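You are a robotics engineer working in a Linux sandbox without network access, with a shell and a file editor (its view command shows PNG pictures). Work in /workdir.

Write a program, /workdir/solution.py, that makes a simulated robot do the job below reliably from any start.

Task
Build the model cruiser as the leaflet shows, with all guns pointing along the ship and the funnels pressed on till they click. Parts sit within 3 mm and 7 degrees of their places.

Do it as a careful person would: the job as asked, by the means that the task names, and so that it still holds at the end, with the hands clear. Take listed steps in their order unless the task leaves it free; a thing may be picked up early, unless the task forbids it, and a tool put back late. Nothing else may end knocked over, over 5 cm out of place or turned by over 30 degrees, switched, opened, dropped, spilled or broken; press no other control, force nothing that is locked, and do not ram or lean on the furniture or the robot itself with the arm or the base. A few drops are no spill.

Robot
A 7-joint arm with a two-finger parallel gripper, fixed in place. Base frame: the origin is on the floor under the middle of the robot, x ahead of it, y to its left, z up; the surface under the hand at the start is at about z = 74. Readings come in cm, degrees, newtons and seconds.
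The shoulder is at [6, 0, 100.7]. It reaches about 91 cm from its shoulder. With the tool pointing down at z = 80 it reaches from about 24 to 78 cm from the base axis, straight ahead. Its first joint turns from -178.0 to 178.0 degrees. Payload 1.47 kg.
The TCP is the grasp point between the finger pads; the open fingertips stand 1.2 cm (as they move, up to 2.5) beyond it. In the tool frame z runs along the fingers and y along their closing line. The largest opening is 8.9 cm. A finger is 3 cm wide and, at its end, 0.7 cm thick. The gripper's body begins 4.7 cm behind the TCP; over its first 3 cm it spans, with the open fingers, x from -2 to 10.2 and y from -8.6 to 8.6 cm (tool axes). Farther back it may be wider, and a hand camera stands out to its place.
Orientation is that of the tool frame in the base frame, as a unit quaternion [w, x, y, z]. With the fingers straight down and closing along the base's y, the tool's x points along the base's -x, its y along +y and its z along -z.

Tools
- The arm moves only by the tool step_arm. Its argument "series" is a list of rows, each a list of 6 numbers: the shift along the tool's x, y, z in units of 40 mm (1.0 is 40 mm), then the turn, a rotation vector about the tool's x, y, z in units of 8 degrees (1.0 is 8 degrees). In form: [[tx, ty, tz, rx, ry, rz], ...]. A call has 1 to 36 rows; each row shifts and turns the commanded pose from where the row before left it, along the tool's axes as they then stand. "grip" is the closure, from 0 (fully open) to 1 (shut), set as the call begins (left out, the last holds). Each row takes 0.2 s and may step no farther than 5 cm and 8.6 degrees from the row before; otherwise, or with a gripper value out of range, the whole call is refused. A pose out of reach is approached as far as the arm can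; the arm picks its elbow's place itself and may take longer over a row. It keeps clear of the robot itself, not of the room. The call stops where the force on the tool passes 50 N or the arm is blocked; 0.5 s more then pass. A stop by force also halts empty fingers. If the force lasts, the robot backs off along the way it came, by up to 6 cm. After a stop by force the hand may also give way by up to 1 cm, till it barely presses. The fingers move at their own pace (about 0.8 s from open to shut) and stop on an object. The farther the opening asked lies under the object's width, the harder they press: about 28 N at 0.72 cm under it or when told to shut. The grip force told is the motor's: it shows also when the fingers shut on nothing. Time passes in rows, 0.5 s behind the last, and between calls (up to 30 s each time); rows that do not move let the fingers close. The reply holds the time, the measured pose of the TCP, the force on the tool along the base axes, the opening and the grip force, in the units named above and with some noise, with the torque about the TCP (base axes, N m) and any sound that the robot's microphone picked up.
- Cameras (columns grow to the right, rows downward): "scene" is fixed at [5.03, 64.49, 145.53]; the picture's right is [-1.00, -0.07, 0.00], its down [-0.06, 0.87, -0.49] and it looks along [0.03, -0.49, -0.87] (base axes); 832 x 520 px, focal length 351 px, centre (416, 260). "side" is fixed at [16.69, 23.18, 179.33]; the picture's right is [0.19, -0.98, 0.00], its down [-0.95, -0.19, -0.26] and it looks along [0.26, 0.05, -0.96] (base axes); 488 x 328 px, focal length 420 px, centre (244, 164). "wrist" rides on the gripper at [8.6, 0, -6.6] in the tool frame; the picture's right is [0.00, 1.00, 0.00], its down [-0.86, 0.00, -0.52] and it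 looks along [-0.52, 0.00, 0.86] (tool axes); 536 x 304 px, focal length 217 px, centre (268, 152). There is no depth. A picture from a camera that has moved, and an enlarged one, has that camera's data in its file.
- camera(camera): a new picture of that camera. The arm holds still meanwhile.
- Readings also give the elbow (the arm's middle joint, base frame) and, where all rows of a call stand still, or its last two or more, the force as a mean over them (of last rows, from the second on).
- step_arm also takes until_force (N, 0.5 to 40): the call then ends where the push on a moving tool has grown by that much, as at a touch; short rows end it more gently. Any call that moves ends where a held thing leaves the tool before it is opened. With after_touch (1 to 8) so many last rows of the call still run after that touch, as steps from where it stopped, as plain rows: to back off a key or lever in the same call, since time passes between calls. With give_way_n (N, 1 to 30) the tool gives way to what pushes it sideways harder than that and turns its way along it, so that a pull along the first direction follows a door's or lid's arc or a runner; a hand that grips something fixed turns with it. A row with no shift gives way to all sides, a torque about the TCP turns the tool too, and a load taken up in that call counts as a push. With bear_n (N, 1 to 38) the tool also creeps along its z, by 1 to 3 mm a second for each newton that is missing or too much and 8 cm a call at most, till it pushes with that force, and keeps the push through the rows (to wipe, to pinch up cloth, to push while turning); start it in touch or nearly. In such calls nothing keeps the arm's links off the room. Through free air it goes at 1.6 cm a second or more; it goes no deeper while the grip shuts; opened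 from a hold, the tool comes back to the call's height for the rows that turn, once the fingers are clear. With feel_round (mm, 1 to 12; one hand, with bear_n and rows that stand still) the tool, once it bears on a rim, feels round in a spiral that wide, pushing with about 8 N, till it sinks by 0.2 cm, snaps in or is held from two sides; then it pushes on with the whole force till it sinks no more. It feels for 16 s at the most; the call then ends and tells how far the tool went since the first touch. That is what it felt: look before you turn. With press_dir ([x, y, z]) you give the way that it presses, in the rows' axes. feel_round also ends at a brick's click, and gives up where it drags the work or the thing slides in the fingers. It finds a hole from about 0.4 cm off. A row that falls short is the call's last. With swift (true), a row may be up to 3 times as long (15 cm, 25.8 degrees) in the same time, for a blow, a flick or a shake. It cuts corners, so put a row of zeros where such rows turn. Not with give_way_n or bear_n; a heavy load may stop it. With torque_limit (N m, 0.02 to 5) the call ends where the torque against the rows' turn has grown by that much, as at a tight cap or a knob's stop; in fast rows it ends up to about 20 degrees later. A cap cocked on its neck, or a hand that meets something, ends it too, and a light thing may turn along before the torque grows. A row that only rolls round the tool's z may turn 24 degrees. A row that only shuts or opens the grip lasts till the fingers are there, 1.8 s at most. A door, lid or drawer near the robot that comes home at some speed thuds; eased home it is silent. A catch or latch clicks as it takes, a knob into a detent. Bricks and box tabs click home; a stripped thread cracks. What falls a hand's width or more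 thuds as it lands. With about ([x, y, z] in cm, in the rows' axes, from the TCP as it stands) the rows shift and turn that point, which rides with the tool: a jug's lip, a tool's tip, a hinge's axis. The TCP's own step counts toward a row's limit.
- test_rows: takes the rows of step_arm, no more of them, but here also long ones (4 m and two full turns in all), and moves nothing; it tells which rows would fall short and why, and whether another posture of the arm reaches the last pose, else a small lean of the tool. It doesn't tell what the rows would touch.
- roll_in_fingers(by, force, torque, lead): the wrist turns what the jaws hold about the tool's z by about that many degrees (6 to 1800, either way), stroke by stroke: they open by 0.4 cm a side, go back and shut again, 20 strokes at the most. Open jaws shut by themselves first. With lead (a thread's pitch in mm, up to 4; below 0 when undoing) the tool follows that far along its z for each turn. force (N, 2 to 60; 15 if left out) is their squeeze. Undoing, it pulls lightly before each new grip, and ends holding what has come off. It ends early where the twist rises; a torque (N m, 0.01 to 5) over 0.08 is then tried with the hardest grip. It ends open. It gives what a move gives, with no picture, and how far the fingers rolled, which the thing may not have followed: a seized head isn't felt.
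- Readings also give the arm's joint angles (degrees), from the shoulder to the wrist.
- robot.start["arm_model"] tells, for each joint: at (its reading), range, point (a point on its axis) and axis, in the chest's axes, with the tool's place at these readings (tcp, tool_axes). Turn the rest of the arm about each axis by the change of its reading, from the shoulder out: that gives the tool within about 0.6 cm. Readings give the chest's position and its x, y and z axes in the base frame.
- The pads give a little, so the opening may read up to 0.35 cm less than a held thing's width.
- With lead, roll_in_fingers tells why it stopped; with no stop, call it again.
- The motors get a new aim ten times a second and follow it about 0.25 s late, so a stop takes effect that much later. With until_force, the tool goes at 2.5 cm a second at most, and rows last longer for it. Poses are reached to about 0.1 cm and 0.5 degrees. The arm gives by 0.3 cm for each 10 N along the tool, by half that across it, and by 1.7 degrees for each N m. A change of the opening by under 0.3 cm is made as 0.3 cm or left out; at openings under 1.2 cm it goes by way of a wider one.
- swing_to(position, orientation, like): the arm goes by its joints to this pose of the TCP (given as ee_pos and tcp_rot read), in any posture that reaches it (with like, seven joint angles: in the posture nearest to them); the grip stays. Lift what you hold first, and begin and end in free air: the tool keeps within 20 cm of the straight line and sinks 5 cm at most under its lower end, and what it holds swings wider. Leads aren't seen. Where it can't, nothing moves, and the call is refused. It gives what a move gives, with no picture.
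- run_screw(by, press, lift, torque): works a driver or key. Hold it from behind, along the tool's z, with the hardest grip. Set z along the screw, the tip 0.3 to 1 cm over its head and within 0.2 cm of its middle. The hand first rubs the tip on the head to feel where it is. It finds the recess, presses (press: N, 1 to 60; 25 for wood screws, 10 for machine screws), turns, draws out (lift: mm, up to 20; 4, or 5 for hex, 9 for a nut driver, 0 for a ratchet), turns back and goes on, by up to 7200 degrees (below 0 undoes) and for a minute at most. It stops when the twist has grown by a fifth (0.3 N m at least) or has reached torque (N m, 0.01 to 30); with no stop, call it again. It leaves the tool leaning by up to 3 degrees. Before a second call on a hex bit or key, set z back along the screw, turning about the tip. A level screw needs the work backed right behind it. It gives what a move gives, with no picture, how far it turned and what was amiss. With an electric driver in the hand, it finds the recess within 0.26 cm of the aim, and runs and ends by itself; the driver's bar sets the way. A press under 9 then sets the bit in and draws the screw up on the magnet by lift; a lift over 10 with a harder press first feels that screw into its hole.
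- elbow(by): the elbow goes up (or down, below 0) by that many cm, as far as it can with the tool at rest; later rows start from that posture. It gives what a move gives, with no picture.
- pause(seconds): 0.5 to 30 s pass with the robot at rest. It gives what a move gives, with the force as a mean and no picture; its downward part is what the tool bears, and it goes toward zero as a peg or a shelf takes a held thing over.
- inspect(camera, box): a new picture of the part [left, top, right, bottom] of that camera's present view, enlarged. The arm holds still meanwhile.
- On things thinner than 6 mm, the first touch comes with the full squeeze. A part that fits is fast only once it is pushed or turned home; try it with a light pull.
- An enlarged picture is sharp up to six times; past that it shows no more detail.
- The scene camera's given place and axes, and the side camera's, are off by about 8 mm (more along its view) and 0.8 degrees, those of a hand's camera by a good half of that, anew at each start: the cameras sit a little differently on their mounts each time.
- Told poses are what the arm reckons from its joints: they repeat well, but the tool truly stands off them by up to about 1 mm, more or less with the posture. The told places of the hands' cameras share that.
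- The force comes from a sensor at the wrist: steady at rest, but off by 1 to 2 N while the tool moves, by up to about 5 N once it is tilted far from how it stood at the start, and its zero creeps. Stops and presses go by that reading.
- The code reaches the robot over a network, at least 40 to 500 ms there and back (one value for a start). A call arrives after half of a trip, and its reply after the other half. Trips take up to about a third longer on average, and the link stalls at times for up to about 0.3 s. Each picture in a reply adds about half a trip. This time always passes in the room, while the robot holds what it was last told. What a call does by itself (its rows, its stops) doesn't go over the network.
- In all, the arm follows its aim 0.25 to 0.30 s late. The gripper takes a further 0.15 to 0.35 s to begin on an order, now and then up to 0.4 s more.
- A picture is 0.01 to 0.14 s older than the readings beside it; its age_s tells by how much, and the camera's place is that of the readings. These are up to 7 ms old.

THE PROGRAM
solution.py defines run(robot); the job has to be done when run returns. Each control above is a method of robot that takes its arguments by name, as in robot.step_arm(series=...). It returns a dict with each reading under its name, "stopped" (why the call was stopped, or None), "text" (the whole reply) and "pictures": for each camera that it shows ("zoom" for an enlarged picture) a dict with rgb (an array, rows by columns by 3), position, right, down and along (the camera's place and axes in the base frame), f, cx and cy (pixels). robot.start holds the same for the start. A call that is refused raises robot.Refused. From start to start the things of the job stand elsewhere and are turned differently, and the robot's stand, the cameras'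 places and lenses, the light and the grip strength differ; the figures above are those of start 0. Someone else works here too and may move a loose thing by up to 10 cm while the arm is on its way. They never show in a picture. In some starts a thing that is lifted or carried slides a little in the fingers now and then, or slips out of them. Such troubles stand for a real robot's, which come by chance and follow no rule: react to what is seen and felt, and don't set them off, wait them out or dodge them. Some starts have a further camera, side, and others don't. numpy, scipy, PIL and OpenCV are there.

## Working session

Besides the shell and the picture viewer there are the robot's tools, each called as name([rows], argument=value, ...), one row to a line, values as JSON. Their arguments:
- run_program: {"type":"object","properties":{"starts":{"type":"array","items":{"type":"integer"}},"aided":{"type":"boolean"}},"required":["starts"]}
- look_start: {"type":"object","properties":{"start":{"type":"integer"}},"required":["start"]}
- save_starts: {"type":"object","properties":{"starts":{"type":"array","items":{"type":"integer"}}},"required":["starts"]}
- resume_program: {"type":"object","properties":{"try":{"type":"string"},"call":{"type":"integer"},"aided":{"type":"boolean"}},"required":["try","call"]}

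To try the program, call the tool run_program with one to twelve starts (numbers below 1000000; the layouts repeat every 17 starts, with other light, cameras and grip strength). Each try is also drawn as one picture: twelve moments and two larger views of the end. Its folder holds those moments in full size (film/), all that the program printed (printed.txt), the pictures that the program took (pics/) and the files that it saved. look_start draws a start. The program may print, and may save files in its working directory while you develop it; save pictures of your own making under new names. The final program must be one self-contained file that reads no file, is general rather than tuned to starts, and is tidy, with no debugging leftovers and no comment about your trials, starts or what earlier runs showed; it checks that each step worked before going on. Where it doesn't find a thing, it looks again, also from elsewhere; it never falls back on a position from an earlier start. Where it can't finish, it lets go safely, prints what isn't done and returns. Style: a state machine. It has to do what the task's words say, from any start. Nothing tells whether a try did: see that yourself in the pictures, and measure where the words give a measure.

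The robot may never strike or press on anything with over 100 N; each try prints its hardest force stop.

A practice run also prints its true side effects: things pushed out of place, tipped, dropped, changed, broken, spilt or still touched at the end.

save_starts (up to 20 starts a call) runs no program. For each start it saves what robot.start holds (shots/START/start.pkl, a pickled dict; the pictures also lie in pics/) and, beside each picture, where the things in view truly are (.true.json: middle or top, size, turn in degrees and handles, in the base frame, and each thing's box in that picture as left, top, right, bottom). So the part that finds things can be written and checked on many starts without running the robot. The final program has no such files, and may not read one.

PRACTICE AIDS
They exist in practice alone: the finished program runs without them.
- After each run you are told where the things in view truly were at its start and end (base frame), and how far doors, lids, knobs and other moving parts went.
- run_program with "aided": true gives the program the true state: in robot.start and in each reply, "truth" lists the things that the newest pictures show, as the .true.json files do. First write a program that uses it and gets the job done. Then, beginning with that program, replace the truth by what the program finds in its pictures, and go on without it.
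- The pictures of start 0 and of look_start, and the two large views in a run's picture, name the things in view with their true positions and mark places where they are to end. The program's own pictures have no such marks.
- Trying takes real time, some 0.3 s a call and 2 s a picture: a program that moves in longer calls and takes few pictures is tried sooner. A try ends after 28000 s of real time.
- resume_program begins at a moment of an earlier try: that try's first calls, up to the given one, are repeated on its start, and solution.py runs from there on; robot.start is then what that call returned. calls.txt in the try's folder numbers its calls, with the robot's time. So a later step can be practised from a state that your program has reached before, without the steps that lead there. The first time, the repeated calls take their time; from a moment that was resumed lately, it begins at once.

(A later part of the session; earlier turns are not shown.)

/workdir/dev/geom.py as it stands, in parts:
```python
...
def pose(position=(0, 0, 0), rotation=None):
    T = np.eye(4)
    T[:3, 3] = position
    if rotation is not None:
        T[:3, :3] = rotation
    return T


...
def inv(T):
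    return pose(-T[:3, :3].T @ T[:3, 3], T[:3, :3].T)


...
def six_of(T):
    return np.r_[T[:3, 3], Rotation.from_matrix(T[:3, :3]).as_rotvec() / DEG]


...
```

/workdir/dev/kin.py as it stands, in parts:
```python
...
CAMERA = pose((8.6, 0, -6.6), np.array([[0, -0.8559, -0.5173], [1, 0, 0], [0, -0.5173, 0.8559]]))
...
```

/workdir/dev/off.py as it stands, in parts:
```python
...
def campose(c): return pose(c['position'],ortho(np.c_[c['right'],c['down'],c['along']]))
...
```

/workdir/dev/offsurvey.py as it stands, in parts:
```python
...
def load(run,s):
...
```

```bash
cd /workdir && cat dev/bench.py dev/survey.py
```

```text
# ---------------------------------------------------------------- the bench

class Thing:
    """Something on the table; a part that has been put in its place knows its seat."""

    def __init__(self, kind, place):
        self.kind, self.shape, self.place, self.seat = kind, kind.shape, place, None

    @property
    def middle(self):
        return apply(self.place, self.shape.middle)


def obstacle(place, *solids):
    return Thing(Kind('obstacle', Shape(solids)), place)


class Bench:
    """The things as they were last seen, and the room that they leave for the arm."""

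    def __init__(self, things=(), white=None):
        self.things, self.white = list(things), white

    def without(self, *things):
        return Bench((t for t in self.things if t not in things), self.white)

    def plus(self, *things):
        return Bench(self.things + list(things), self.white)

    def of_kind(self, kind):
        return [t for t in self.things if t.kind is kind]

    @property
    def hull(self):
        return self.of_kind(HULL)[0]

    def gap(self, shape, place, within):
        """The distance of a placed shape from the nearest thing, as far as it is under within."""
        local = apply(inv(place), np.reshape([t.middle for t in self.things], (-1, 3)))
        apart = np.linalg.norm(local - local.clip(shape.low, shape.high), axis=1) - [t.shape.radius for t in self.things]
        for k in np.argsort(apart):
            if within <= 0 or apart[k] > within:
                break
            within = gap_between(shape, place, self.things[k].shape, self.things[k].place, within)
        return within

    def overlaps(self, thing):
        """Whether another loose part or a part of the ship already takes up this thing's room."""
        core = apply(thing.place, (thing.shape.cloud + thing.shape.middle) / 2)
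        return any(t.shape.gap(apply(inv(t.place), core), 0.1) < -0.05 for t in self.things
                   if t.kind.grips or t.kind is HOLDER and thing.kind is not MAST)

    def clearance(self, tool, opening, load=None, within=1.5):
        """The least gap round the hand and its load (a shape and its pose in the hand)."""
        for shape, place in [(hand(opening), tool)] + ([(load[0], tool @ load[1])] if load else []):
            within = self.gap(shape, place, min(within, apply(place, shape.corners)[:, 2].min() - TABLE))
        return within

    def arm_clear(self, tools):
        """Whether the wrist and the forearm keep off the table and all things, for each tool pose."""
        arm = Posture(tools)
        shares = np.linspace(0, 0.8, 7)[:, None, None]
        balls = np.concatenate([[arm.flange], arm.wrist + shares * (arm.elbow - arm.wrist)])
        lowest = balls[..., 2].min(0) - LINK_RADIUS
        clear = lowest > TABLE + 2
        for thing in self.things:
            if thing.middle[2] + thing.shape.radius > lowest.min():
                local = apply(inv(thing.place), balls.reshape(-1, 3))
                gaps = np.min([solid.gap(local) for solid in thing.shape.solids], 0)
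                clear &= gaps.reshape(len(balls), -1).min(0) > LINK_RADIUS
        return clear

    def route(self, start, goal, opening, load=None):
        """Tool poses from one polar pose to another: up, across as low as is safe, and down."""
        def clear(poses, margin):
            return not poses or (self.arm_clear(poses).all() and
                                 all(self.clearance(T, opening, load, margin) >= margin for T in poses))

        ends = [self.clearance(from_polar(end), opening, load) for end in (start, goal)]
        short = np.abs(goal - start) @ (1, 1, 0, 0.2, 0.2, 0.2) < 5
        for lift in (0, 1.5, 3, 5, 7.5, 10, 13, 17, 22, 28):
            for inward in (0, 8) if lift > 3 else (0,):
                high = np.array([start, goal]) - (0, inward, 0, 0, 0, 0)
                high[:, 2] = max(start[2], goal[2]) + lift
                high = drawn_in(high)
                legs = joined(start, high[0]), joined(*high), joined(high[1], goal)
                margins = min(0.8 * ends[0] - 0.05, 0.6), min(0.8 * min(ends), 1.5) if short else 1.5, min(0.8 * ends[1], 0.6)
                if all(clear(legs[k], margins[k]) for k in (1, 2, 0)):
                    return legs[0] + legs[1] + legs[2]
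        return None

    def in_view(self, thing, tool, opening):
        """The share of a thing's edges that the hand's camera would have in sight from a tool pose."""
        camera = tool @ CAMERA
        points = thing.shape.points[thing.shape.visible(apply(inv(thing.place), camera[:3, 3]))]
        points = apply(thing.place, points[::1 + len(points) // 60])
        seen = apply(inv(camera), points)
        shown = (np.abs(seen[:, :2]) < seen[:, 2:] * (1.15, 0.66)).all(1)
        for shape, place in [(hand(opening, False), tool)] + [(t.shape, t.place) for t in self.things if t is not thing]:
            shown &= ~shape.hides(apply(inv(place), camera[:3, 3]), apply(inv(place), points))
        return shown.mean()

    def viewpoint(self, point, distance, twist, lean, opening=WIDEST, thing=None):
        """A free tool pose whose camera looks at the point, as near to this twist and lean as may be."""
        poses, costs = [], []
        for a, b in itertools.product(range(-165, 166, 15), (-15, 0, 10, 20, 30)):
            T = hand_pose((0, 0, 0), heading(point - SHOULDER) + 180 + a, b)
            camera = T @ CAMERA
            poses.append(shifted(T, point - distance * unit(camera[:3, 2] - 0.15 * camera[:3, 1]) - camera[:3, 3]))
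            costs.append(abs(a - twist) / 30 + abs(b - lean) / 10)
        costs = costs + Posture(poses).strain + np.where(self.arm_clear(poses), 0, np.inf)
        for k in np.argsort(costs)[:np.isfinite(costs).sum()]:
            if self.clearance(poses[k], opening) >= 1.5 and (not thing or self.in_view(thing, poses[k], opening) > 0.7):
                return poses[k]
        return None

    def likeness(self, thing, views):
        """How well, from 0 to 1, the colours where a thing would show agree with its paints."""
        agreements, weights = [1.0], [1e-6]
        for view in views if self.white is not None else ():
            for paint, (colour, count) in view.paints(thing).items():
                red, green, blue = np.log(colour / self.white)
                least, most, redness, blueness = PAINTS[paint]
                light = (red + green + blue) / 3
                off = np.array([light - np.clip(light, least, most), red - green - redness, blue - green - blueness])
                agreements.append(math.exp(-0.5 * np.sum((off / (0.2, 0.18, 0.25)) ** 2)))
                weights.append(math.sqrt(count))
        return float(np.average(agreements, weights=weights))

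    def fit(self, thing, views, spread, reaches, fitter=surest_fit):
        """Fits a thing to the views; spread is (sideways, up, tilt, turn). The fit has a place and a score."""
        fit = self.fit_together([thing], views, thing.middle, spread, reaches, fitter)
        fit.place = fit.change @ thing.place
        fit.score = fit.match * (0.4 + 0.6 * self.likeness(Thing(thing.kind, fit.place), views))
        return fit

    def fit_together(self, things, views, pivot, spread, reaches, fitter=surest_fit):
        """Fits things to the views as one body. The fit has the change of its pose."""
        sightings = [view.sighting(t.shape, t.place, self.without(t).things) for view in views for t in things]

        def model(values):
            change = moved(np.eye(4), pivot, values)
            changes = {view: inv(view.camera) @ change @ view.camera for view in views}
            return [Sighting(s.view, s.shape, changes[s.view] @ s.place, s.blockers) for s in sightings]

        fit = fitter(model, np.array(spread)[[0, 0, 1, 2, 2, 3]], reaches)
        fit.change = moved(np.eye(4), pivot, fit.values)
        return fit


# ---------------------------------------------------------------- finding things

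WORK_AREA = np.array([(-42.0, -38.0), (46.0, 20.0)])  # about the hull, in its axes
DECK_AREA = np.array([(-25.0, -5.0), (25.0, 5.0)])
CLEARLY = 0.42  # the least score of a fit that counts as the thing being there

# How far a thing may be off its supposed pose: sideways, up, tilt and turn.
ON_TABLE = (0.3, 0.06, 0.3, 5.0)
IN_HOLDER = (0.2, 0.05, 2.0, 0.1)
ANYHOW = (0.4, 0.3, 8.0, 8.0)
FINE = (0.5, 0.3, 0.18, 0.1, 0.06)  # the reaches of a fit in a near view


def on_table(hull):
    return flat(*hull.place[:2, 3], TABLE, heading(hull.place[:, 0]))


def find_hull(view):
    """(score, pose) of what looks most like the hull, anywhere before the robot."""
    finder = Finder(view, np.eye(4), (-30, -105), (120, 105), 2.0)
    return max(finder.best(HULL.shape, pose((0, 0, TABLE + DECK)), range(0, 360, 3), 1), default=(0.0, None),
               key=lambda found: found[0])


def calibrate(hull, views):
    """The hull's pose and the camera's true seat on the hand, from views of the hull from all round; or None."""
    def misfit(values):
        place, mount = hull.place @ flat(*values[:4]), nudge(values[4:])
        errors = [(Sighting(view, hull.shape, inv(view.told @ mount) @ place).pixels(index) - pixels).ravel()
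                  / math.sqrt(len(index)) for view, index, pixels in singly]
        return np.concatenate(errors + [0.25 * values / (1, 1, 0.1, 1, 0.4, 0.4, 0.5, 0.4, 0.4, 0.4)])

    singly = []
    for view in views:
        finder = Finder(view, on_table(hull), (-32, -10), (32, 10), 4.0)
        hits = finder.best(HULL.shape, pose((0, 0, DECK)), (-1.5, 0, 1.5), 1, 3.0)
        fit = Bench().fit(Thing(HULL, hits[0][1] if hits else hull.place), [view], (0.5, 0.7, 0.7, 1), FINE)
        if fit.match > 0.6:
            singly.append((view, *view.sighting(hull.shape, fit.place).samples()[:2]))
    solution = optimize.least_squares(misfit, np.zeros(10))
    log('calibrate', len(singly), solution.cost, solution.x)  #DEV
    if len(singly) < len(views) - 2 or solution.cost > 4 * len(singly):
        return None
    return hull.place @ flat(*solution.x[:4]), nudge(solution.x[4:])


def straight_rim(mask, places):
    """The ends of the longest straight piece among the first marked cells of a mask's columns."""
    mask = ndimage.binary_opening(mask, np.ones((2, 4)))
    columns = np.flatnonzero(mask.sum(0) > 3)
    points = places[mask.argmax(0)[columns], columns]
    best = points[:0]
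    for a, b in itertools.combinations(points[::3], 2):
        if np.linalg.norm(b - a) > 6:
            close = points[np.abs((points - a) @ (unit(b - a)[::-1] * (1, -1))) < 0.5]
            best = close if len(close) > len(best) else best
    if len(best) < 20:
        return None
    middle = best.mean(0)
    along = np.linalg.svd(best - middle)[2][0]
    return middle + np.outer((best[[0, -1]] - middle) @ along, along)


def find_surroundings(view, hull):
    """Obstacles for the leaflet behind the hull and the other kit beside it, and the green mat's free places."""
    def colour_on_hull(points):
        return np.median(view.colours(view.pixels(apply(inv(view.camera) @ hull.place, points))), axis=0) + 1

    frame, obstacles = on_table(hull), []
    places = np.stack(np.meshgrid(np.arange(-50, 70, 0.5), np.arange(-42, 40, 0.5), 0.0), -1)[:, :, 0]
    pixels = view.pixels(apply(inv(view.camera) @ frame, places))
    shown = cv2.remap(view.unhidden([hull]), pixels.astype(np.float32), None, cv2.INTER_NEAREST) > 0
    red, green, blue = np.moveaxis(view.colours(pixels) + 1, -1, 0)
    x, y, places = places[..., 0], places[..., 1], places[..., :2]
    white = colour_on_hull(np.concatenate([np.c_[circle(1.0) + (at, 0), np.full(24, 0.4)] for at in (-17.6, 17.6)]))
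    wood = colour_on_hull(np.c_[circle(2.5) * (2, 1), np.zeros(24)])

    paper = (blue / red > (white[2] / white[0] + wood[2] / wood[0]) / 2) & (green > 0.55 * wood[1]) & (red > 0.8 * green)
    ends = straight_rim(shown & paper & (y > 7) & (np.abs(x) < 40), places)
    if ends is not None:
        half = np.linalg.norm(ends[1] - ends[0]) / 2 + 1.5
        layers = [(rectangle(half, 12 - front / 2) + (0, 12 + front / 2), z) for front, z in ((-0.7, 0), (13, 27))]
        obstacles.append(obstacle(frame @ flat(*ends.mean(0), 0, heading(ends[1] - ends[0])), Solid(layers, seen=False)))

    before = shown & (np.abs(x) < 22) & (np.abs(y + 15) < 8)
    blueness = blue / green / np.median((blue / green)[before])
    other_mat = shown & (blueness > 1.45) & (red < green) & (x > 20)
    ends = straight_rim(other_mat.T, places.transpose(1, 0, 2))
    if ends is not None:
        edge = frame @ flat(*ends[1], 0, heading(ends[1] - ends[0]) - 90)
        obstacles.append(obstacle(edge, box((4, -38, 0), (12, 0, 2.8)), box((11, -42, 0), (35, 4, 14)),
                                  box((7, 4, 0), (35, 30, 28))))
    mat = ndimage.binary_closing(shown & (green > 1.1 * red) & (blueness < 1.25), iterations=6)
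    return obstacles, apply(frame, np.c_[places.reshape(-1, 2), 0 * x.ravel()][
        (ndimage.binary_erosion(mat, iterations=6) & (x % 2 == 0) & (y % 2 == 0)).ravel()])


def rests(kind):
    """The poses in which a thing can lie on a level top with its middle over the origin; first as it is supplied."""
    turns = [np.eye(3), turn((0, 1, 0), 90), turn((1, 0, 0), 180), turn((1, 0, 0), 90), turn((1, 0, 0), -90)]
    if kind is FUNNEL:
        turns[:2] = turns[1::-1]
    found = []
    for rotation in turns[:{1: 5, 2: 4}.get(kind.folds, 3)]:
        corners = kind.shape.corners @ rotation.T
        size = np.ptp(corners, axis=0)
        if size[2] < 2.3 * size[:2].min():
            found.append(pose(-(rotation @ kind.shape.middle) * (1, 1, 0) - UP * corners[:, 2].min(), rotation))
    return found[:1] if kind is HOLDER else found


def turns_for(kind, rest):
    """Yaws that are close enough for no edge of the thing to slip between them."""
    radius = np.linalg.norm(apply(rest, kind.shape.corners)[:, :2], axis=1).max()
    span = 360 / kind.folds if abs(rest[2, 2]) > 0.99 else 360
    return np.linspace(0, span, int(math.ceil(span * radius / 28)), endpoint=False)


def finders_for(views, frame, area, scale, known):
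    """A finder for each view, over as much of the area (in that frame) as the view shows."""
    finders = []
    grid = np.stack(np.meshgrid(*np.linspace(*area, 60).T, 0.0), -1).reshape(-1, 3)
    for view in views:
        shown = grid[view.shows(apply(frame, grid)), :2]
        if len(shown) > 20:
            finders.append(Finder(view, frame, shown.min(0) - 2, shown.max(0) + 2, scale, known))
    return finders


def candidates(bench, finders, kind, poses, count, spread):
    """(score, thing) for the likeliest places of a kind of thing, each fitted to the views that show it."""
    hits, things, result = [], [], []
    for finder, rest in itertools.product(finders, poses):
        for score, place in finder.best(kind.shape, rest, turns_for(kind, rest), count + 3):
            hits.append((score * (0.3 + bench.likeness(Thing(kind, place), [finder.view])), Thing(kind, place)))
    for _, thing in sorted(hits, key=lambda hit: -hit[0]):
        if len(things) < count and all(np.abs(thing.middle - t.middle).max() > 0.7
                                       or angle(thing.place[2, :3], t.place[2, :3]) > 20 for t in things):
            things.append(thing)
    views = list({id(f.view): f.view for f in finders}.values())
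    for thing in things:
        showing = [view for view in views if view.shows(thing.middle, -40)]
        starts = [moved(thing.place, thing.middle, (0, 0, 0, 0, 0, half_turn)) for half_turn in (0, 180)]
        starts += [thing.place @ flat(0, 0, 0, swing) for swing in (-18, 18) if kind is SMALL_TURRET]
        fits = [bench.fit(Thing(kind, start), showing, spread, (0.4, 0.25, 0.15), Fit) for start in starts]
        fit = max(fits, key=lambda f: f.score)
        result.append((fit.score, Thing(kind, fit.place)))
    return result


def find_things(bench, views, wanted, tumbled=False):
    """Adds to the bench as many of the wanted kinds as show clearly; tumbled ones may lie anyhow, also on the deck."""
    def accept(found):
        for score, thing in sorted(found, key=lambda hit: -hit[0]):
            log('  cand', thing.kind.name, score, thing.middle, thing.place[2, :3])  #DEV
            if score > CLEARLY and thing.kind in wanted and not bench.overlaps(thing):
                wanted.remove(thing.kind)
                bench.things.append(thing)
                log('   found')  #DEV

    wanted, frame = list(wanted), on_table(bench.hull)
    for large in (True, False, False):
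        kinds = [kind for kind in KINDS if kind in wanted and (kind in (DECKHOUSE, HOLDER)) == large]
        finders = finders_for(views, frame, WORK_AREA, 8.0 if tumbled else 6.0, bench.things) if kinds else []
        if tumbled and kinds:
            finders += finders_for(views, shifted(frame, DECK * UP), DECK_AREA, 8.0,
                                   [t for t in bench.things if t is not bench.hull])
        accept([hit for kind in kinds for hit in candidates(
            bench, finders, kind, rests(kind)[:5 if tumbled else int(kind is not MAST)],
            wanted.count(kind) + (7 if tumbled else 3), ANYHOW if tumbled else ON_TABLE)])
        for holder, hole in itertools.product(bench.of_kind(HOLDER), MAST_HOLES) if large and MAST in wanted else ():
            fit = bench.fit(Thing(MAST, holder.place @ hole), views, IN_HOLDER, (0.8, 0.4, 0.2))
            accept([(fit.score, Thing(MAST, fit.place))])
```

```bash
cd /workdir && cat dev/plan.py dev/build.sh dev/lg dev/ks dev/off.py dev/offsurvey.py
```

```text
# ---------------------------------------------------------------- choosing a grasp

# How a thing gets to a goal: the grip's width, the opening to come with, and the thing's pose in the hand.
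Plan = collections.namedtuple('Plan', 'cost thing width opening pick in_hand goal')

BACK = 5.0  # the hand comes and goes this far along its fingers
LIFT = 3.5
HOVER = 1.6  # above what a part goes onto
LET_GO = 0.8  # how much wider than the part the fingers open
STEEPEST = 63.0
PAD_SPOTS = np.stack(np.meshgrid(np.arange(-2.4, 2.5, 0.2), np.arange(-0.5, 3.0, 0.05)), -1).reshape(-1, 2)


def backed(tool, by=BACK):
    return tool @ pose((0, 0, -by))


def eased(bench, tools, pivots, rise, most):
    """For each tool pose, its cost and a small sideways roll about its pivot that helps the arm to reach it."""
    def costs_of(poses):
        low, high = Posture(poses), Posture(poses + rise * np.outer(np.r_[UP, 0], (0, 0, 0, 1)))
        costs = np.maximum(low.strain, high.strain) + (low.lean / 32) ** 2 + low.lean / 60
        return np.where(low.lean < STEEPEST, costs, np.inf), high.stretch

    rolls = np.tile(np.eye(4), (len(tools), 1, 1))
    costs, stretch = costs_of(tools)
    far = np.flatnonzero((stretch > FULL_STRETCH - 0.5) & (stretch < FULL_STRETCH + 0.5 * most))
    for share in (-1, -0.5, 0.5, 1) if len(far) else ():
        roll = np.tile(np.eye(4), (len(far), 1, 1))
        roll[:, :3, :3] = Rotation.from_rotvec(unit(np.cross(UP, tools[far, :3, 1])) * share * most * DEG).as_matrix()
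        roll[:, :3, 3] = pivots[far] - np.einsum('nij,nj->ni', roll[:, :3, :3], pivots[far])
        trial = costs_of(roll @ tools[far])[0] + 1 + 3 * abs(share)
        better = trial < costs[far]
        costs[far[better]], rolls[far[better]] = trial[better], roll[better]
    able = np.isfinite(costs)
    if able.any():
        costs[able] += np.where(bench.arm_clear((rolls @ tools)[able]), 0, np.inf)
    return costs, rolls


def pad_placings(grip, grasp, ends):
    """(cost, grasp) for a few ways to lay the pads on a part; ends are its poses, each with the level under it."""
    tip, length, rotation = fingertip(grip.width), grip.span[1] - grip.span[0], grasp[:3, :3]
    middles = np.c_[PAD_SPOTS[:, 0], 0 * PAD_SPOTS[:, 0], tip - PAD_SPOTS[:, 1]]
    line = middles[:, None] + np.linspace(-0.48, 0.48, 25)[:, None] * length * rotation[2]
    touching = (np.abs(line[..., 0]) < PAD_HALF - 0.12) & (line[..., 2] < tip - 0.06) & (line[..., 2] > tip - 3.4)
    contact = touching.mean(1) * length
    off_middle = np.abs((line[..., 0] * touching).sum(1)) / touching.sum(1).clip(1)
    costs = np.where(contact < 0.35, np.inf, 5 * (1 - contact / min(0.85 * length, 2.0)).clip(0) ** 2)
    costs += 0.4 * off_middle ** 2 + 0.15 * PAD_SPOTS[:, 1]
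    corners = np.array([(x, y * (grip.width / 2 + 1.3), tip) for x in (-PAD_HALF, PAD_HALF) for y in (-1, 1)])
    for place, level in ends:
        upward = place[2, :3] @ rotation
        floor = (place @ grasp)[2, 3] - level + (corners @ upward).min() - middles @ upward
        costs += np.where(floor < 0.1, np.inf, 25 * (0.34 - floor).clip(0) ** 2)
    bands = np.digitize(PAD_SPOTS[:, 0], (-1.1, -0.7, -0.3, 0.3, 0.7, 1.1))
    best = sorted((np.argmin(np.where(bands == band, costs, np.inf)) for band in range(7)), key=costs.__getitem__)
    return [(costs[k], grasp @ pose(-middles[k])) for k in best if np.isfinite(costs[k])]


def tightness(bench, part, tool, width, opening, rise):
    """The cost of the room round a hand that comes to a part or leaves it, and that holds it up by rise."""
    whole, load = bench.plus(part), (part.shape, inv(tool) @ part.place)
    if (any(whole.clearance(backed(tool, by), opening, None, 0.08) < 0.08 for by in (0, 1.5, 3, BACK))
            or any(bench.clearance(shifted(tool, up * UP), width, None, 0.08) < 0.08 for up in (0, rise / 2))
            or bench.clearance(shifted(tool, rise * UP), width, load, 0.2) < 0.2):
        return np.inf
    return 3 * (1 - bench.clearance(shifted(tool, 0.5 * UP), opening, None, 0.75) / 0.75) ** 2


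def lowest(shape, place):
    return apply(place, shape.corners)[:, 2].min()


def plan_move(bench, thing, goals, most=np.inf):
    """The cheapest plan, if one costs less than most, that takes a thing to one of the goals (cost, pose)."""
    kind, bench, grasps = thing.kind, bench.without(thing), []
    for grip, flip in itertools.product(kind.grips, (-90, 90)):
        level = flat(*grip.middle, np.mean(grip.span), grip.heading + flip) @ np.diag([-1.0, 1, -1, 1])
        if abs((thing.place @ level)[2, 1]) < 0.45:
            pitched = [level @ nudge((0, 0, 0, 0, pitch, 0)) for pitch in np.arange(-180, 180, 7.5)]
            grasps += [(grip, grasp) for grasp in pitched if (thing.place @ grasp)[2, 2] < -math.cos(STEEPEST * DEG)]
    if not grasps or not goals:
        return None
    rough = np.array([backed(grasp, 2.0) for _, grasp in grasps])
    anchors = apply(thing.place, [grasp[:3, 3] for _, grasp in grasps])
    pick_costs, pick_rolls = eased(bench, thing.place @ rough, anchors, LIFT, 10.0)
    pairs = np.array(list(itertools.product(np.flatnonzero(np.isfinite(pick_costs)), range(len(goals))))).reshape(-1, 2)
    if not len(pairs):
        return None
    places = np.array([place for _, place in goals])[pairs[:, 1]]
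    costs, rolls = eased(bench, places @ rough[pairs[:, 0]], places[:, :3, 3], kind.lead + HOVER, 5.0)
    costs += [pick_costs[g] + grasps[g][0].cost + goals[k][0] for g, k in pairs]

    known, best = {}, None

    def room(place, tool, width, opening, rise):
        key = (np.round(tool, 2) + 0.0).tobytes(), opening
        if key not in known:
            known[key] = tightness(bench, Thing(kind, place), tool, width, opening, rise)
        return known[key]

    for n in np.argsort(costs):
        if costs[n] >= most or len(known) > 4000:
            break
        (grip, grasp), start, goal = grasps[pairs[n, 0]], pick_rolls[pairs[n, 0]] @ thing.place, rolls[n] @ places[n]
        ends = (start, lowest(kind.shape, thing.place)), (goal, lowest(kind.shape, places[n]))
        for cost, laid in pad_placings(grip, grasp, ends):
            cost += costs[n]
            if cost < most:
                cost += room(goal, goal @ laid, grip.width, grip.width + LET_GO, kind.lead + HOVER)
            for spare in (1.7, 0.9) if cost < most else ():
                opening = min(grip.width + spare, WIDEST)
                total = cost + 0.4 * (1.7 - spare) + room(thing.place, start @ laid, grip.width, opening, LIFT)
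                if total < most and gap_between(hand(grip.width + 0.35), laid, kind.shape, np.eye(4), 0.05) >= 0.05:
                    most, best = total - 0.05, Plan(total, thing, grip.width, opening, start @ laid, inv(laid), goal)
    return best


def plan_release(bench, kind, in_hand, width, goals):
    """The best of the goals (cost, pose) for a part that is in the hand already, or None."""
    places = np.array([place for _, place in goals]).reshape(-1, 4, 4)
    costs, rolls = eased(bench, places @ inv(in_hand), places[:, :3, 3], kind.lead + HOVER, 5.0)
    costs += [cost for cost, _ in goals]
    best, most = None, np.inf
    for n in np.argsort(costs)[:200]:
        if costs[n] < most:
            there = Thing(kind, rolls[n] @ places[n])
            cost = costs[n] + tightness(bench, there, there.place @ inv(in_hand), width, width + LET_GO, kind.lead + HOVER)
            if cost < most:
                best, most = there.place, cost - 0.05
    return best


def seat_goals(kind, place):
    return [(0.0, place @ flat(0, 0, 0, 360 * k / kind.folds)) for k in range(kind.folds)]


def free_spots(bench, thing, spots):
    """A few places on the mat with room for the thing and the hand, the handiest first."""
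    others = [t for t in bench.things if t is not thing and t.kind.name != 'obstacle']
    gaps = np.array([np.min([solid.gap(apply(inv(t.place), spots + 0.5 * UP)) for solid in t.shape.solids], 0)
                     - (6 if t.kind in (HULL, HOLDER, MAST) else 0) for t in others]).min(0) - thing.shape.radius
    reach = np.linalg.norm((spots - SHOULDER)[:, :2], axis=1)
    costs = np.abs(reach - 50) / 8 + np.linalg.norm(spots - thing.middle, axis=1) / 50 + (4 - gaps).clip(0)
    chosen = []
    for spot in spots[np.argsort(costs)]:
        if len(chosen) < 5 and all(np.linalg.norm(spot - other) > 5 for other in chosen):
            chosen.append(spot)
    return chosen


def plan_detour(bench, thing, spots, onward):
    """A plan that sets a thing down on the mat so that onward(thing there) finds a plan for it."""
    best, kind = None, thing.kind
    for spot, rest in itertools.product(free_spots(bench, thing, spots), rests(kind)):
        if rest[2, 2] > 0.99 or kind is FUNNEL and rest[2, 2] > -0.5 or kind is MAST:
            goals = []
            for yaw in range(0, 360, 360 if kind.folds > 2 and rest[2, 2] > 0.99 else 30):
                there = Thing(kind, flat(*spot, yaw) @ rest)
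                plan = onward(there) if bench.without(thing).gap(kind.shape, there.place, 0.8) >= 0.8 else None
                if plan:
                    goals += [(plan.cost, place) for _, place in seat_goals(kind, there.place)]
            best = plan_move(bench, thing, goals, best.cost if best else np.inf) or best
        if best and best.cost < 16:
            break
    return best


#!/bin/bash
# usage: build.sh [final] modules...
cd /workdir/dev
if [ "$1" = final ]; then shift; cat head.py geom.py models.py kin.py vis.py arm.py "$@" | grep -v '#DEV' > ../solution.py
else cat head.py debug.py geom.py models.py kin.py vis.py arm.py "$@" > ../solution.py; fi
python3 -m py_compile ../solution.py && wc -l ../solution.py
#!/bin/bash
# lg run [pattern]: the log without moves
for d in /workdir/runs/$1*; do echo "=== $d"; grep -E "^ *[0-9]+\.[0-9] (${2:-[A-Z]})" $d/log.txt | grep -v "STATE" | cut -c8-${W:-170}; done
#!/usr/bin/env python3
# ks run cols n1 n2 ... : sheet of kept overlays
import sys,glob,cv2,numpy as np
run,cols=sys.argv[1],int(sys.argv[2]); ims=[]
for n in sys.argv[3:]:
    a,_,b=n.partition('-')
    for k in range(int(a),int(b or a)+1):
        for f in glob.glob(f'/workdir/runs/{run}*/k{k:03d}_*.jpg'):
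            im=cv2.imread(f); cv2.putText(im,f.split('/')[-1][1:-4],(4,16),0,.55,(0,0,255),2); ims.append(im)
while len(ims)%cols: ims.append(np.zeros_like(ims[0]))
cv2.imwrite('/workdir/v/m.png',np.vstack([np.hstack(ims[i:i+cols]) for i in range(0,len(ims),cols)]))
# offline helpers
import json,glob,sys,pickle
def _load(*names):
    for n in names: exec(compile(open(f'/workdir/dev/{n}.py').read(),n,'exec'),globals())
_load('head','geom')
np.set_printoptions(precision=3,suppress=True,linewidth=170)
def pic(f):
    c=json.load(open(f[:-3]+'json')); c={k:(np.array(v) if isinstance(v,list) else v) for k,v in c.items()}
    c['rgb']=cv2.imread(f)[:,:,::-1].copy(); c['file']=f; return c
def ortho(R):
    u,_,v=np.linalg.svd(R); return u@v
def campose(c): return pose(c['position'],ortho(np.c_[c['right'],c['down'],c['along']]))
def rect(c,T,mount,xr,yr,s=40,grid=1.0,gamma=0.7):
    a,b=np.meshgrid(np.arange(xr[0],xr[1],1/s),np.arange(yr[1],yr[0],-1/s))
    P=apply(inv(campose(c)@mount)@T,np.stack([a,b,0*a],-1))
    u=c['cx']+c['f']*P[...,0]/P[...,2]-.5; v=c['cy']+c['f']*P[...,1]/P[...,2]-.5
    o=cv2.remap(c['rgb'][:,:,::-1].copy(),u.astype('f4'),v.astype('f4'),cv2.INTER_CUBIC)
    o=(255*(o/255.)**gamma).astype('u1')
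    if grid:
        for x in np.arange(np.ceil(xr[0]/grid),xr[1]/grid)*grid:
            for y in np.arange(np.ceil(yr[0]/grid),yr[1]/grid)*grid:
                cv2.circle(o,(int(round((x-xr[0])*s)),int(round((yr[1]-y)*s))),1,(0,0,255) if x*y==0 else (255,0,0),-1)
    return o
_load('models','kin','vis')
def draw(s,k=1,crop=True,gamma=0.7):
    im=(255*(s.view.image[:,:,::-1].clip(0,255)/255.)**gamma).astype('u1'); im=cv2.resize(im,None,fx=k,fy=k,interpolation=cv2.INTER_CUBIC)
    i,px,*_=s.samples()
    for u,v in (px+.5)*k-.5: 
        if 0<=int(round(v))<im.shape[0] and 0<=int(round(u))<im.shape[1]: cv2.circle(im,(int(round(u*8)),int(round(v*8))),5,(255,0,255),-1,cv2.LINE_AA,3)
    return im
def sheet(ims,cols,name='m'):
    h=max(i.shape[0] for i in ims); w=max(i.shape[1] for i in ims)
    ims=[np.pad(i,((0,h-i.shape[0]),(0,w-i.shape[1]),(0,0))) for i in ims]
    while len(ims)%cols: ims.append(np.zeros_like(ims[0]))
    cv2.imwrite(f'/workdir/v/{name}.png',np.vstack([np.hstack(ims[i:i+cols]) for i in range(0,len(ims),cols)]))
def zooms(run): return [pic(f) for f in sorted(glob.glob(f'/workdir/runs/{run}*/pics/*zoom.png'))]
exec(open('/workdir/dev/off.py').read())
_load('bench','survey')
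import time,os
def log(*a): print(*a)
def truth(s):
    out=[]
    for f in glob.glob(f'/workdir/shots/{s%17}/pics/*.true.json'):
        for t in json.load(open(f))['things']:
            if t not in out and not any(o['centre']==t['centre'] for o in out): out.append(t)
    return out
def load(run,s):
    fs=[f for f in sorted(glob.glob(f'/workdir/runs/{run}_start{s}/pics/*.png')) if '/000_' not in f][:11]
    P=[pic(f) for f in fs]; V=[View(p,opening=8.88) for p in P]
    sc,H=find_hull(V[0]); hull=Thing(HULL,H); bench=Bench([hull])
    hull.place=bench.fit(hull,V[:1],(1,.01,.01,2),(1.2,.6,.4)).place
    hull.place,M=calibrate(hull,[V[i] for i in (0,1,5,6,7,8,9,10)]); fit=1
    V=[View(p,M,8.88) for p in P]
    return bench,hull,V,fit
```

```bash
cd /workdir && cat dev/job.py
```

```text
# ---------------------------------------------------------------- the job

State = enum.Enum('State', 'FIND_HULL SURVEY CHOOSE SEARCH APPROACH GRASP CARRY RETHINK ALIGN FIND_AGAIN '
                           'LOWER RELEASE CHECK INSPECT FINISH DONE')

SURVEY_POINTS = ((-20, 0), (-20, -20), (2, -20), (24, -20), (24, 0), (2, 0))  # on the table, in the hull's axes
GRIP_MIDDLE = np.array([0.0, 0.0, 1.7])
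SQUEEZE = 0.8  # how much narrower than a part the fingers are told to close
TOUCH = 5.0  # newtons
GIVE = 0.03  # cm that the arm gives for each newton
MOST_TRIES = 9  # of each seat


class Dropped(Exception):
    """The part has left the fingers."""


def misplacement(kind, place, wanted):
    """How far a part is from a pose, in cm and in degrees."""
    off = inv(wanted) @ place
    twist = 0 if kind.folds > 2 else wrap(heading(off[:, 0]) * kind.folds) / kind.folds
    return np.linalg.norm(apply(off, kind.shape.middle * UP) - kind.shape.middle * UP), math.hypot(twist, angle(off[:3, 2], UP))


def fit_in_hand(bench, kind, in_hand, views):
    """Fits a held part to views of it. The fit has its pose in the hand."""
    sightings = [view.sighting(kind.shape, view.told @ inv(CAMERA) @ in_hand, bench.things) for view in views]
    to_camera = inv(views[0].camera) @ views[0].told @ inv(CAMERA)

    def model(values):
        return [Sighting(s.view, s.shape, to_camera @ moved(in_hand, GRIP_MIDDLE, values), s.blockers) for s in sightings]

    fit = surest_fit(model, (0.12, 0.06, 0.12, 0.6, 2.0, 2.0), FINE)
    fit.in_hand = moved(in_hand, GRIP_MIDDLE, fit.values)
    return fit


class Builder:
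    """The state machine: each state is the method of its name, and returns the next state."""

    def __init__(self, robot):
        self.robot, self.arm, self.bench = robot, Arm(robot), Bench()
        self.spots = np.zeros((0, 3))
        self.seat = self.plan = None
        self.final = False  # whether the plan ends at the seat, not on the mat
        self.in_hand = self.held_width = None
        self.lost_at = None
        self.tries = collections.Counter()
        self.given_up = set()

    def run(self):
        state = State.FIND_HULL
        while state is not State.DONE:
            log('STATE', state.name, self.seat.name if self.seat else '')  #DEV
            try:
                state = getattr(self, state.name.lower())()
            except Dropped:
                log('DROPPED')  #DEV
                self.lost_at, self.in_hand = apply(self.arm.pose, GRIP_MIDDLE), None
                state = State.SEARCH

    # What the states share

    def built(self):
        """The hull and the parts that are in their seats, by name."""
        return {t.seat.name if t.seat else 'hull': t for t in self.bench.things if t.seat or t.kind is HULL}

    def loose(self, kind):
        return [t for t in self.bench.of_kind(kind) if not t.seat]

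    def seat_place(self, seat):
        return self.built()[seat.base].place @ seat.offset

    def held(self):
        return Thing(self.plan.thing.kind, self.arm.pose @ self.in_hand)

    def goal(self):
        return self.seat_place(self.seat) @ self.aim if self.final else self.aim

    def check_load(self):
        if self.in_hand is not None and self.arm.opening < self.held_width - 0.4:
            raise Dropped

    def travel(self, goal):
        """Takes the hand and its load to a tool pose by a free route; False if it does not get there."""
        load = None if self.in_hand is None else (self.plan.thing.shape, self.in_hand)
        route = goal is not None and self.bench.route(self.arm.polar(), polar(goal), self.arm.opening, load)
        if not isinstance(route, list):
            log('NO ROUTE')  #DEV
            return False
        self.arm.follow(route)
        self.check_load()
        off = six_of(inv(self.arm.pose) @ goal)
        if not (np.linalg.norm(off[:3]) < 0.6 and np.linalg.norm(off[3:]) < 3): log('NOT THERE', off, Posture(goal).joints, self.arm.text)  #DEV
        return np.linalg.norm(off[:3]) < 0.6 and np.linalg.norm(off[3:]) < 3

    def rise(self):
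        """Takes the empty hand up into free air, and sets the arm's posture right there."""
        high = self.arm.polar()
        high[1:5] = np.clip(high[1], 42, 62), max(high[2], TABLE + 30), 0, 0
        high[5] = np.clip(high[5], -120, 120)
        if self.travel(from_polar(high)):
            self.arm.straighten()

    def overlook(self, point, distance=41, twist=0, lean=20, width=51):
        """A view of a point from above, square to the hull but for twist; None if the hand cannot get there."""
        twist += wrap(heading(self.bench.hull.place[:, 1]) - heading(point - SHOULDER))
        if self.travel(self.bench.viewpoint(point, distance, twist, lean, self.arm.opening)):
            return self.arm.look(point, width) if width else self.arm.look()
        return None

    def overlook_all(self, twist=0):
        frame = on_table(self.bench.hull)
        views = [self.overlook(apply(frame, (x, y, 0)), twist=twist) for x, y in SURVEY_POINTS]
        return [view for view in views if view]

    def move_ship(self, place):
        change = place @ inv(self.bench.hull.place)
        for thing in self.built().values():
            thing.place = change @ thing.place

    def locate_base(self, seat, views, scene):
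        """The pose of what a seat is on, as these near views show it; None if the ship is not as expected."""
        built, point = self.built(), self.seat_place(seat)[:3, 3]
        ship = scene.fit_together(built.values(), views, point, (0.15, 0.08, 0.15, 0.3), FINE)
        log('SHIP', ship.match, ship.values, ship.error)  #DEV
        if ship.match < 0.55:
            return None
        base = Thing(built[seat.base].kind, ship.change @ built[seat.base].place)
        spread = (0.04, 0.02, 1.0, 0.1) if base.kind is MAST else (0.04, 0.03, 0.15, 0.1 if base.kind is HULL else 0.7)
        pivot = base.place[:3, 3] if base.kind is MAST else point
        fit = scene.without(built[seat.base]).fit_together([base], views, pivot, spread, FINE[int(base.kind is not MAST) * 2:])
        log('BASE', fit.match, fit.values, fit.error)  #DEV
        if np.linalg.norm(ship.values[:2]) > 0.15 or abs(ship.values[5]) > 0.3:
            self.move_ship(moved(built['hull'].place, point, ship.values * (1, 1, 0, 0, 0, 1)))
        return fit.change @ base.place

    def missing(self):
        kinds = [seat.kind for seat in SEATS] + [HOLDER]
        for thing in self.bench.things:
            if thing.kind in kinds:
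                kinds.remove(thing.kind)
        return kinds

    # The states

    def find_hull(self):
        guesses = [find_hull(View(picture, opening=self.arm.opening if name == 'wrist' else None))
                   for name, picture in self.robot.start['pictures'].items()]
        points = [place[:3, 3] - DECK * UP for score, place in sorted(guesses, key=lambda g: -g[0]) if score > 0.3]
        points += [from_polar((bearing, 60, TABLE, 0, 0, 0))[:3, 3] for bearing in (0, 40, 80, -40, -80)]
        for point in points:
            for _ in range(2):
                if not self.travel(self.bench.viewpoint(point, 46, 0, 20)):
                    break
                self.arm.straighten()
                self.wide_view = self.arm.look()
                score, place = find_hull(self.wide_view)
                if score < 0.48:
                    break
                if np.linalg.norm((place[:3, 3] - point)[:2]) < 8:
                    place = self.bench.fit(Thing(HULL, place), [self.wide_view], (1, 0.01, 0.01, 2), (1.2, 0.6, 0.4)).place
                    self.bench.things = [Thing(HULL, place)]
                    return State.SURVEY
                point = place[:3, 3] - DECK * UP
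        return State.FINISH

    def survey(self):
        bench, hull = self.bench, self.bench.hull
        obstacles, self.spots = find_surroundings(self.wide_view, hull)
        bench.things += obstacles
        views = self.overlook_all()
        self.arm.straighten()
        near = [self.overlook(apply(hull.place, (x, 0, 0)), 24, twist, 0, 28)
                for x, twist in ((-13, -110), (13, -110), (13, 110), (-13, 110))]
        of_hull = [view for view in [self.wide_view] + views + near
                   if view and view.shows(apply(hull.place, hull.shape.points)).mean() > 0.25]
        calibration = calibrate(hull, of_hull)
        if calibration is None:
            self.tries['survey'] += 1
            return State.FIND_HULL if self.tries['survey'] < 3 else State.FINISH
        hull.place, self.arm.mount = calibration
        for view in views + of_hull:
            view.remount(self.arm.mount)
        whites = [view.paints(hull).get('white', (None, 0)) for view in of_hull]
        bench.white = np.median([colour for colour, count in whites if count > 300], axis=0)
        find_things(bench, views, self.missing())
        return State.CHOOSE

    def choose(self):
        built = self.built()
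        self.seat = seat = next((s for s in SEATS if s.name not in built and s.name not in self.given_up
                                 and s.base in built), None)
        if seat is None:
            return State.INSPECT
        self.tries[seat.name] += 1
        if self.tries[seat.name] > MOST_TRIES:
            self.given_up.add(seat.name)
            return State.CHOOSE
        parts = self.loose(seat.kind)
        if not parts:
            return State.SEARCH
        goals, self.plan = seat_goals(seat.kind, self.seat_place(seat)), None
        for part in parts:
            self.plan = plan_move(self.bench, part, goals, self.plan.cost if self.plan else np.inf) or self.plan
        self.final = True
        for part in parts if not self.plan or self.plan.cost > 11 else ():
            most = self.plan.cost - 3 if self.plan else 20
            detour = plan_detour(self.bench, part, self.spots, lambda there: plan_move(self.bench.without(part), there, goals, most))
            if detour:
                self.plan, self.final = detour, False
                break
        if not self.plan:
            self.given_up.add(seat.name)
            return State.CHOOSE
        log('PLAN', show(self.plan), self.final)  #DEV
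        return State.APPROACH

    def search(self):
        views = []
        if self.lost_at is not None:
            point = np.r_[self.lost_at[:2], TABLE]
            views = [view for view in [self.overlook(point, 34, 0, 20, 44)] if view]
            self.lost_at = None
            before = len(self.bench.things)
            find_things(self.bench, views, self.missing())
            if len(self.bench.things) == before:
                find_things(self.bench, views, self.missing(), tumbled=True)
        else:
            views = self.overlook_all(twist=(0, 50, -50)[self.tries[self.seat.name] % 3])
            find_things(self.bench, views, self.missing(), tumbled=True)
        return State.CHOOSE

    def approach(self):
        arm, plan, thing = self.arm, self.plan, self.plan.thing
        if abs(arm.joints[2]) > 30:
            self.rise()
        stand = backed(plan.pick)
        if self.bench.in_view(thing, stand, plan.opening) < (0.3 if thing.kind in (DECKHOUSE, MAST) else 0.6):
            stand = self.bench.viewpoint(thing.middle, 22, polar(stand)[5], 0, plan.opening, thing)
        if plan.opening < arm.opening:
            arm.set_fingers(plan.opening)
        if not self.travel(stand):
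            self.rise()
            return State.CHOOSE
        arm.set_fingers(plan.opening)
        view = arm.look(thing.middle, 3.5 * (thing.shape.radius + 0.9))
        on_mat = abs(lowest(thing.shape, thing.place) - TABLE) < 0.15 and abs(thing.place[2, :3]).max() > 0.999
        spread = ON_TABLE if on_mat else IN_HOLDER if thing.kind is MAST and thing.place[2, 2] > 0.9 else ANYHOW
        fit = self.bench.fit(thing, [view], spread, FINE)
        log('SEEN', fit.score, fit.match, fit.values); keep('pick', view, [Thing(thing.kind, fit.place)], self.bench.without(thing).things)  #DEV
        if max(fit.score, 0.75 * fit.match) < CLEARLY:
            gone = [thing] + (self.bench.of_kind(HOLDER) + self.loose(MAST) if thing.kind is MAST else [])
            self.lost_at = thing.middle
            self.rise()
            self.bench = self.bench.without(*gone)
            return State.SEARCH
        change, thing.place = fit.place @ inv(thing.place), fit.place
        if np.linalg.norm(fit.values[:3]) > 0.6 or np.linalg.norm(fit.values[3:]) > 8:
            return State.CHOOSE
        self.plan = plan._replace(pick=change @ plan.pick)
        return State.GRASP

    def grasp(self):
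        arm, plan = self.arm, self.plan
        if np.abs(arm.pose - backed(plan.pick)).max() > 1 and not self.travel(backed(plan.pick)):
            return State.CHOOSE
        arm.straight(backed(plan.pick, 2.6), step=1.0)
        arm.straight(plan.pick, step=0.25, until_force=TOUCH)
        off = (inv(arm.pose) @ plan.pick)[:3, 3]
        if np.linalg.norm(off) < 0.25:
            arm.set_fingers(plan.width - SQUEEZE)
            log('GRIP', arm.opening, plan.width, off)  #DEV
            if abs(arm.opening - plan.width) < 0.45:
                self.in_hand, self.held_width = shifted(plan.in_hand, off * (1, 0, 1)), arm.opening
                self.bench = self.bench.without(plan.thing)
                self.aim = inv(self.seat_place(self.seat)) @ plan.goal if self.final else plan.goal
                self.tries['rethink'] = 0
                arm.shift(LIFT * UP, step=0.8)
                self.check_load()
                return State.CARRY
            arm.set_fingers(plan.opening)
        arm.straight(backed(arm.pose))
        return State.CHOOSE

    def carry(self):
        kind = self.plan.thing.kind
        self.tries['align'] = self.tries['lower'] = 0
        if self.travel(shifted(self.goal() @ inv(self.in_hand), (kind.lead + HOVER) * UP)):
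            return State.ALIGN
        return State.RETHINK

    def rethink(self):
        """Finds another way to the seat for the part as it now lies in the hand, or else a place on the mat."""
        held, bench = self.held(), self.bench
        self.tries['rethink'] += 1
        if self.final and self.tries['rethink'] < 3:
            goals = [(10 * up, shifted(place, up * UP)) for up in (0, 0.1, 0.2)
                     for _, place in seat_goals(held.kind, self.seat_place(self.seat))]
            goal = plan_release(bench, held.kind, self.in_hand, self.held_width, goals)
            if goal is not None:
                self.aim = inv(self.seat_place(self.seat)) @ goal
                return State.CARRY
        self.final = False
        for spot in free_spots(bench, held, self.spots)[max(self.tries['rethink'] - 3, 0):]:
            goals = [(4 * k + 8 * up, flat(*(spot + up * UP), yaw) @ rest) for k, rest in enumerate(rests(held.kind))
                     for up in (0, 0.3, 0.8) for yaw in range(0, 360, 30)]
            goals = [(cost, place) for cost, level in goals for _, place in seat_goals(held.kind, level)]
            self.aim = plan_release(bench, held.kind, self.in_hand, self.held_width, goals)
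            if self.aim is not None:
                return State.CARRY
        return State.FINISH

    def align(self):
        arm, held = self.arm, self.held()
        kind, self.tries['align'] = held.kind, self.tries['align'] + 1
        lead = kind.lead if self.final else 0.0
        foot = held.place[:3, 3]
        views = [arm.look(foot if kind is MAST else (held.middle + foot + self.goal()[:3, 3] + lead * UP) / 3, 13),
                 arm.look(held.middle, 34)]
        self.check_load()
        dump('align', self, views)  #DEV
        fit = fit_in_hand(self.bench, kind, self.in_hand, views)
        log('HELD', fit.match, fit.values, fit.error)  #DEV
        self.in_hand = fit.in_hand
        held, goal = self.held(), self.goal()
        if np.linalg.norm(fit.values[:3]) > 0.3 or np.linalg.norm(fit.values[3:]) > 5:
            tool = goal @ inv(self.in_hand)
            if not np.isfinite(Posture(tool).strain[0] + tightness(
                    self.bench, Thing(kind, goal), tool, self.held_width, self.held_width + LET_GO, 2 + lead)):
                return State.RETHINK
        rises = UP
        if self.final:
            base = self.locate_base(self.seat, views, self.bench.plus(held))
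            if base is None:
                return State.FIND_AGAIN
            goal = base @ self.seat.offset @ self.aim
            rises = base[:3, 2] if kind is TUB else UP
            keep('align', views[0], [held, Thing(self.built()[self.seat.base].kind, base)], self.bench.without(self.built()[self.seat.base]).things)  #DEV

        entry = shifted(goal, lead * rises + 0.5 * UP)
        error = np.linalg.norm((held.place[:3, 3] - entry[:3, 3])[:2])
        log('ERROR', error, six_of(inv(entry) @ held.place))  #DEV
        again = self.final and self.tries['align'] < 6 and (self.tries['align'] < 2 or error > 0.25)
        if again or not self.final or misplacement(HULL, held.place, entry)[1] > 0.7:
            arm.straight(entry @ inv(self.in_hand), step=0.5, until_force=2 * TOUCH)
            self.check_load()
        if again:
            return State.ALIGN
        arm.shift((entry[:3, 3] - self.held().place[:3, 3]) * (1, 1, 0))
        self.level = goal[2, 3]
        log('LEFT', self.held().place[:3, 3] - entry[:3, 3])  #DEV
        return State.LOWER

    def find_again(self):
        """Looks for the ship where it is not as expected."""
        self.tries['find again'] += 1
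        view = self.overlook(self.bench.hull.place[:3, 3] - DECK * UP, 46, 40 * (self.tries['find again'] % 3 - 1), 20, None)
        score, place = find_hull(view) if view else (0, None)
        if score > 0.3:
            self.move_ship(place)
            fit = self.bench.fit_together(self.built().values(), [view], place[:3, 3], (1, 0.01, 0.01, 2), (1.2, 0.6, 0.4, 0.2))
            self.move_ship(fit.change @ place)
        return State.CHOOSE if self.in_hand is None else State.RETHINK

    def lower(self):
        arm, kind = self.arm, self.plan.thing.kind

        def height():
            return self.held().place[2, 3] - self.level

        arm.shift(-(height() + 0.3) * UP, step=0.1, until_force=TOUCH)
        self.check_load()
        log('DOWN', height(), arm.force, bool(arm.stopped), sound(arm.text))  #DEV
        self.tries['lower'] += 1
        if self.final and kind is FUNNEL and height() < 0.5:
            for _ in range(12):  #DEV
                arm.shift(-0.1 * UP, step=0.05)  #DEV
                log('PRESS', height(), arm.force, sound(arm.text))  #DEV
                if arm.force[2] > 33: break  #DEV
        if self.final and height() > min(0.55 * kind.lead, 0.35):
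            if self.tries['lower'] < 2:
                dump('block', self, [arm.look(self.held().place[:3, 3], 10)])  #DEV
                arm.shift(max(kind.lead + 0.5 - height() + GIVE * arm.force[2], 0) * UP)
                return State.ALIGN
            arm.feel(10, 4)
            self.check_load()
            log('FELT', height(), arm.force, sound(arm.text))  #DEV
        if arm.force[2] > 3:
            arm.shift(GIVE * arm.force[2] * abs(arm.pose[2, 2]) * UP)
        return State.RELEASE

    def release(self):
        arm, thing = self.arm, self.plan.thing
        thing.place = self.held().place
        arm.set_fingers(self.held_width + LET_GO)
        self.in_hand = None
        self.bench.things.append(thing)
        arm.straight(backed(arm.pose, 1.5), backed(arm.pose), step=1.0)
        if self.final:
            return State.CHECK
        thing.place = shifted(self.aim, (TABLE - lowest(thing.shape, self.aim)) * UP)
        return State.CHOOSE

    def check(self):
        thing, seat = self.plan.thing, self.seat
        thing.place = self.seat_place(seat) @ flat(0, 0, 0, heading(self.aim[:, 0]))
        views = [self.arm.look(thing.middle, 3.5 * (thing.shape.radius + 1.2)), self.arm.look(thing.middle, 34)]
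        dump('check', self, views)  #DEV
        base = self.locate_base(seat, views, self.bench)
        wanted = self.seat_place(seat) if base is None else base @ seat.offset
        there = Thing(thing.kind, wanted @ inv(self.seat_place(seat)) @ thing.place)
        fit = self.bench.without(thing).fit(there, views, (0.1, 0.1, 1.5, 4.0), FINE)
        off = misplacement(thing.kind, fit.place, wanted)
        log('CHECK', seat.name, fit.score, fit.match, fit.values, np.array(off)); keep('check', views[0], [Thing(thing.kind, fit.place)], self.bench.without(thing).things)  #DEV
        thing.seat = seat
        thing.place = self.seat_place(seat) @ flat(0, 0, 0, heading((inv(wanted) @ fit.place)[:, 0]))
        return State.CHOOSE

    def inspect(self):
        return State.FINISH

    def finish(self):
        self.rise()
        undone = [seat.name for seat in SEATS if seat.name not in self.built()]
        print('Not done: ' + ', '.join(undone) if undone else 'The cruiser is built.')
        return State.DONE


def run(robot):
    Builder(robot).run()
```

```bash
cd /workdir && cat > /tmp/t11.py <<'E'
exec(open('/workdir/dev/off.py').read())
for s in range(17):
    st=pickle.load(open(f'/workdir/shots/{s}/start.pkl','rb'))
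    w,x,y,z=st['tcp_rot']; T=pose(st['ee_pos'],Rotation.from_quat([x,y,z,w]).as_matrix())
    p=st['pictures']['wrist']; C=inv(T)@campose(p)
    print(s,six_of(inv(CAMERA)@C),p['f'],p['rgb'].shape, list(st['pictures']))
print(st['tcp_rot'],st['ee_pos'],p['position'],p['right'])
E
python3 /tmp/t11.py; ls runs | tail; cat runs/015*0/printed.txt | tail -20
```

```text
0 [-0.017  0.021 -0.034 -0.    -0.048 -0.001] 216.8 (304, 536, 3) ['scene', 'wrist', 'side']
1 [ 0.04   0.01  -0.017  0.043 -0.007  0.066] 216.8 (304, 536, 3) ['scene', 'wrist', 'side']
2 [ 0.004  0.016 -0.026  0.01   0.003  0.008] 216.8 (304, 536, 3) ['scene', 'wrist', 'side']
3 [-0.03   0.016 -0.026  0.077 -0.018  0.022] 216.8 (304, 536, 3) ['scene', 'wrist', 'side']
4 [-0.04   0.003  0.014  0.038  0.112  0.006] 216.8 (304, 536, 3) ['scene', 'wrist', 'side']
5 [-0.027 -0.034 -0.021  0.038  0.075  0.028] 216.8 (304, 536, 3) ['scene', 'wrist', 'side']
6 [-0.06  -0.074 -0.033 -0.095  0.017 -0.07 ] 216.8 (304, 536, 3) ['scene', 'wrist', 'side']
7 [-0.04  -0.017 -0.069  0.084  0.031 -0.113] 216.8 (304, 536, 3) ['scene', 'wrist', 'side']
8 [-0.013 -0.01  -0.041 -0.016 -0.035  0.167] 216.8 (304, 536, 3) ['scene', 'wrist', 'side']
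9 [-0.04  -0.032 -0.043 -0.003  0.034 -0.015] 216.8 (304, 536, 3) ['scene', 'wrist', 'side']
10 [-0.007  0.005 -0.009 -0.044 -0.072 -0.005] 216.8 (304, 536, 3) ['scene', 'wrist', 'side']
11 [ 0.    -0.012 -0.019 -0.024 -0.041  0.016] 216.8 (304, 536, 3) ['scene', 'wrist', 'side']
12 [ 0.033 -0.031 -0.065 -0.003  0.012 -0.041] 216.8 (304, 536, 3) ['scene', 'wrist', 'side']
13 [ 0.05  -0.046 -0.04   0.018 -0.019 -0.062] 216.8 (304, 536, 3) ['scene', 'wrist', 'side']
14 [-0.017  0.002 -0.054  0.107  0.012 -0.059] 216.8 (304, 536, 3) ['scene', 'wrist', 'side']
15 [-0.06   0.009 -0.053  0.084  0.011 -0.04 ] 216.8 (304, 536, 3) ['scene', 'wrist', 'side']
16 [-0.023 -0.039 -0.07   0.028 -0.036 -0.009] 216.8 (304, 536, 3) ['scene', 'wrist', 'side']
[0.0, -0.001, 1.0, 0.0] [33.9, 37.62, 102.51] [ 25.23  37.58 109.15] [-0.002  1.    -0.001]
013_start19
013_start20
013_start21
013_start22
013_start23
013_start24
013_start25
014_start0
015_start0
015_start26
Traceback (most recent call last):
  File "solution.py", line 1754, in run
    Builder(robot).run()
    ~~~~~~~~~~~~~~~~~~^^
  File "solution.py", line 1379, in run
    state = getattr(self, state.name.lower())()
  File "solution.py", line 1480, in find_hull
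    self.wide_view = self.arm.look()
                     ~~~~~~~~~~~~~^^
  File "solution.py", line 799, in look
    self.take(reply)
    ~~~~~~~~~^^^^^^^
  File "solution.py", line 735, in take
    w, x, y, z = reply['tcp_rot']
                 ~~~~~^^^^^^^^^^^
KeyError: 'tcp_rot'
```

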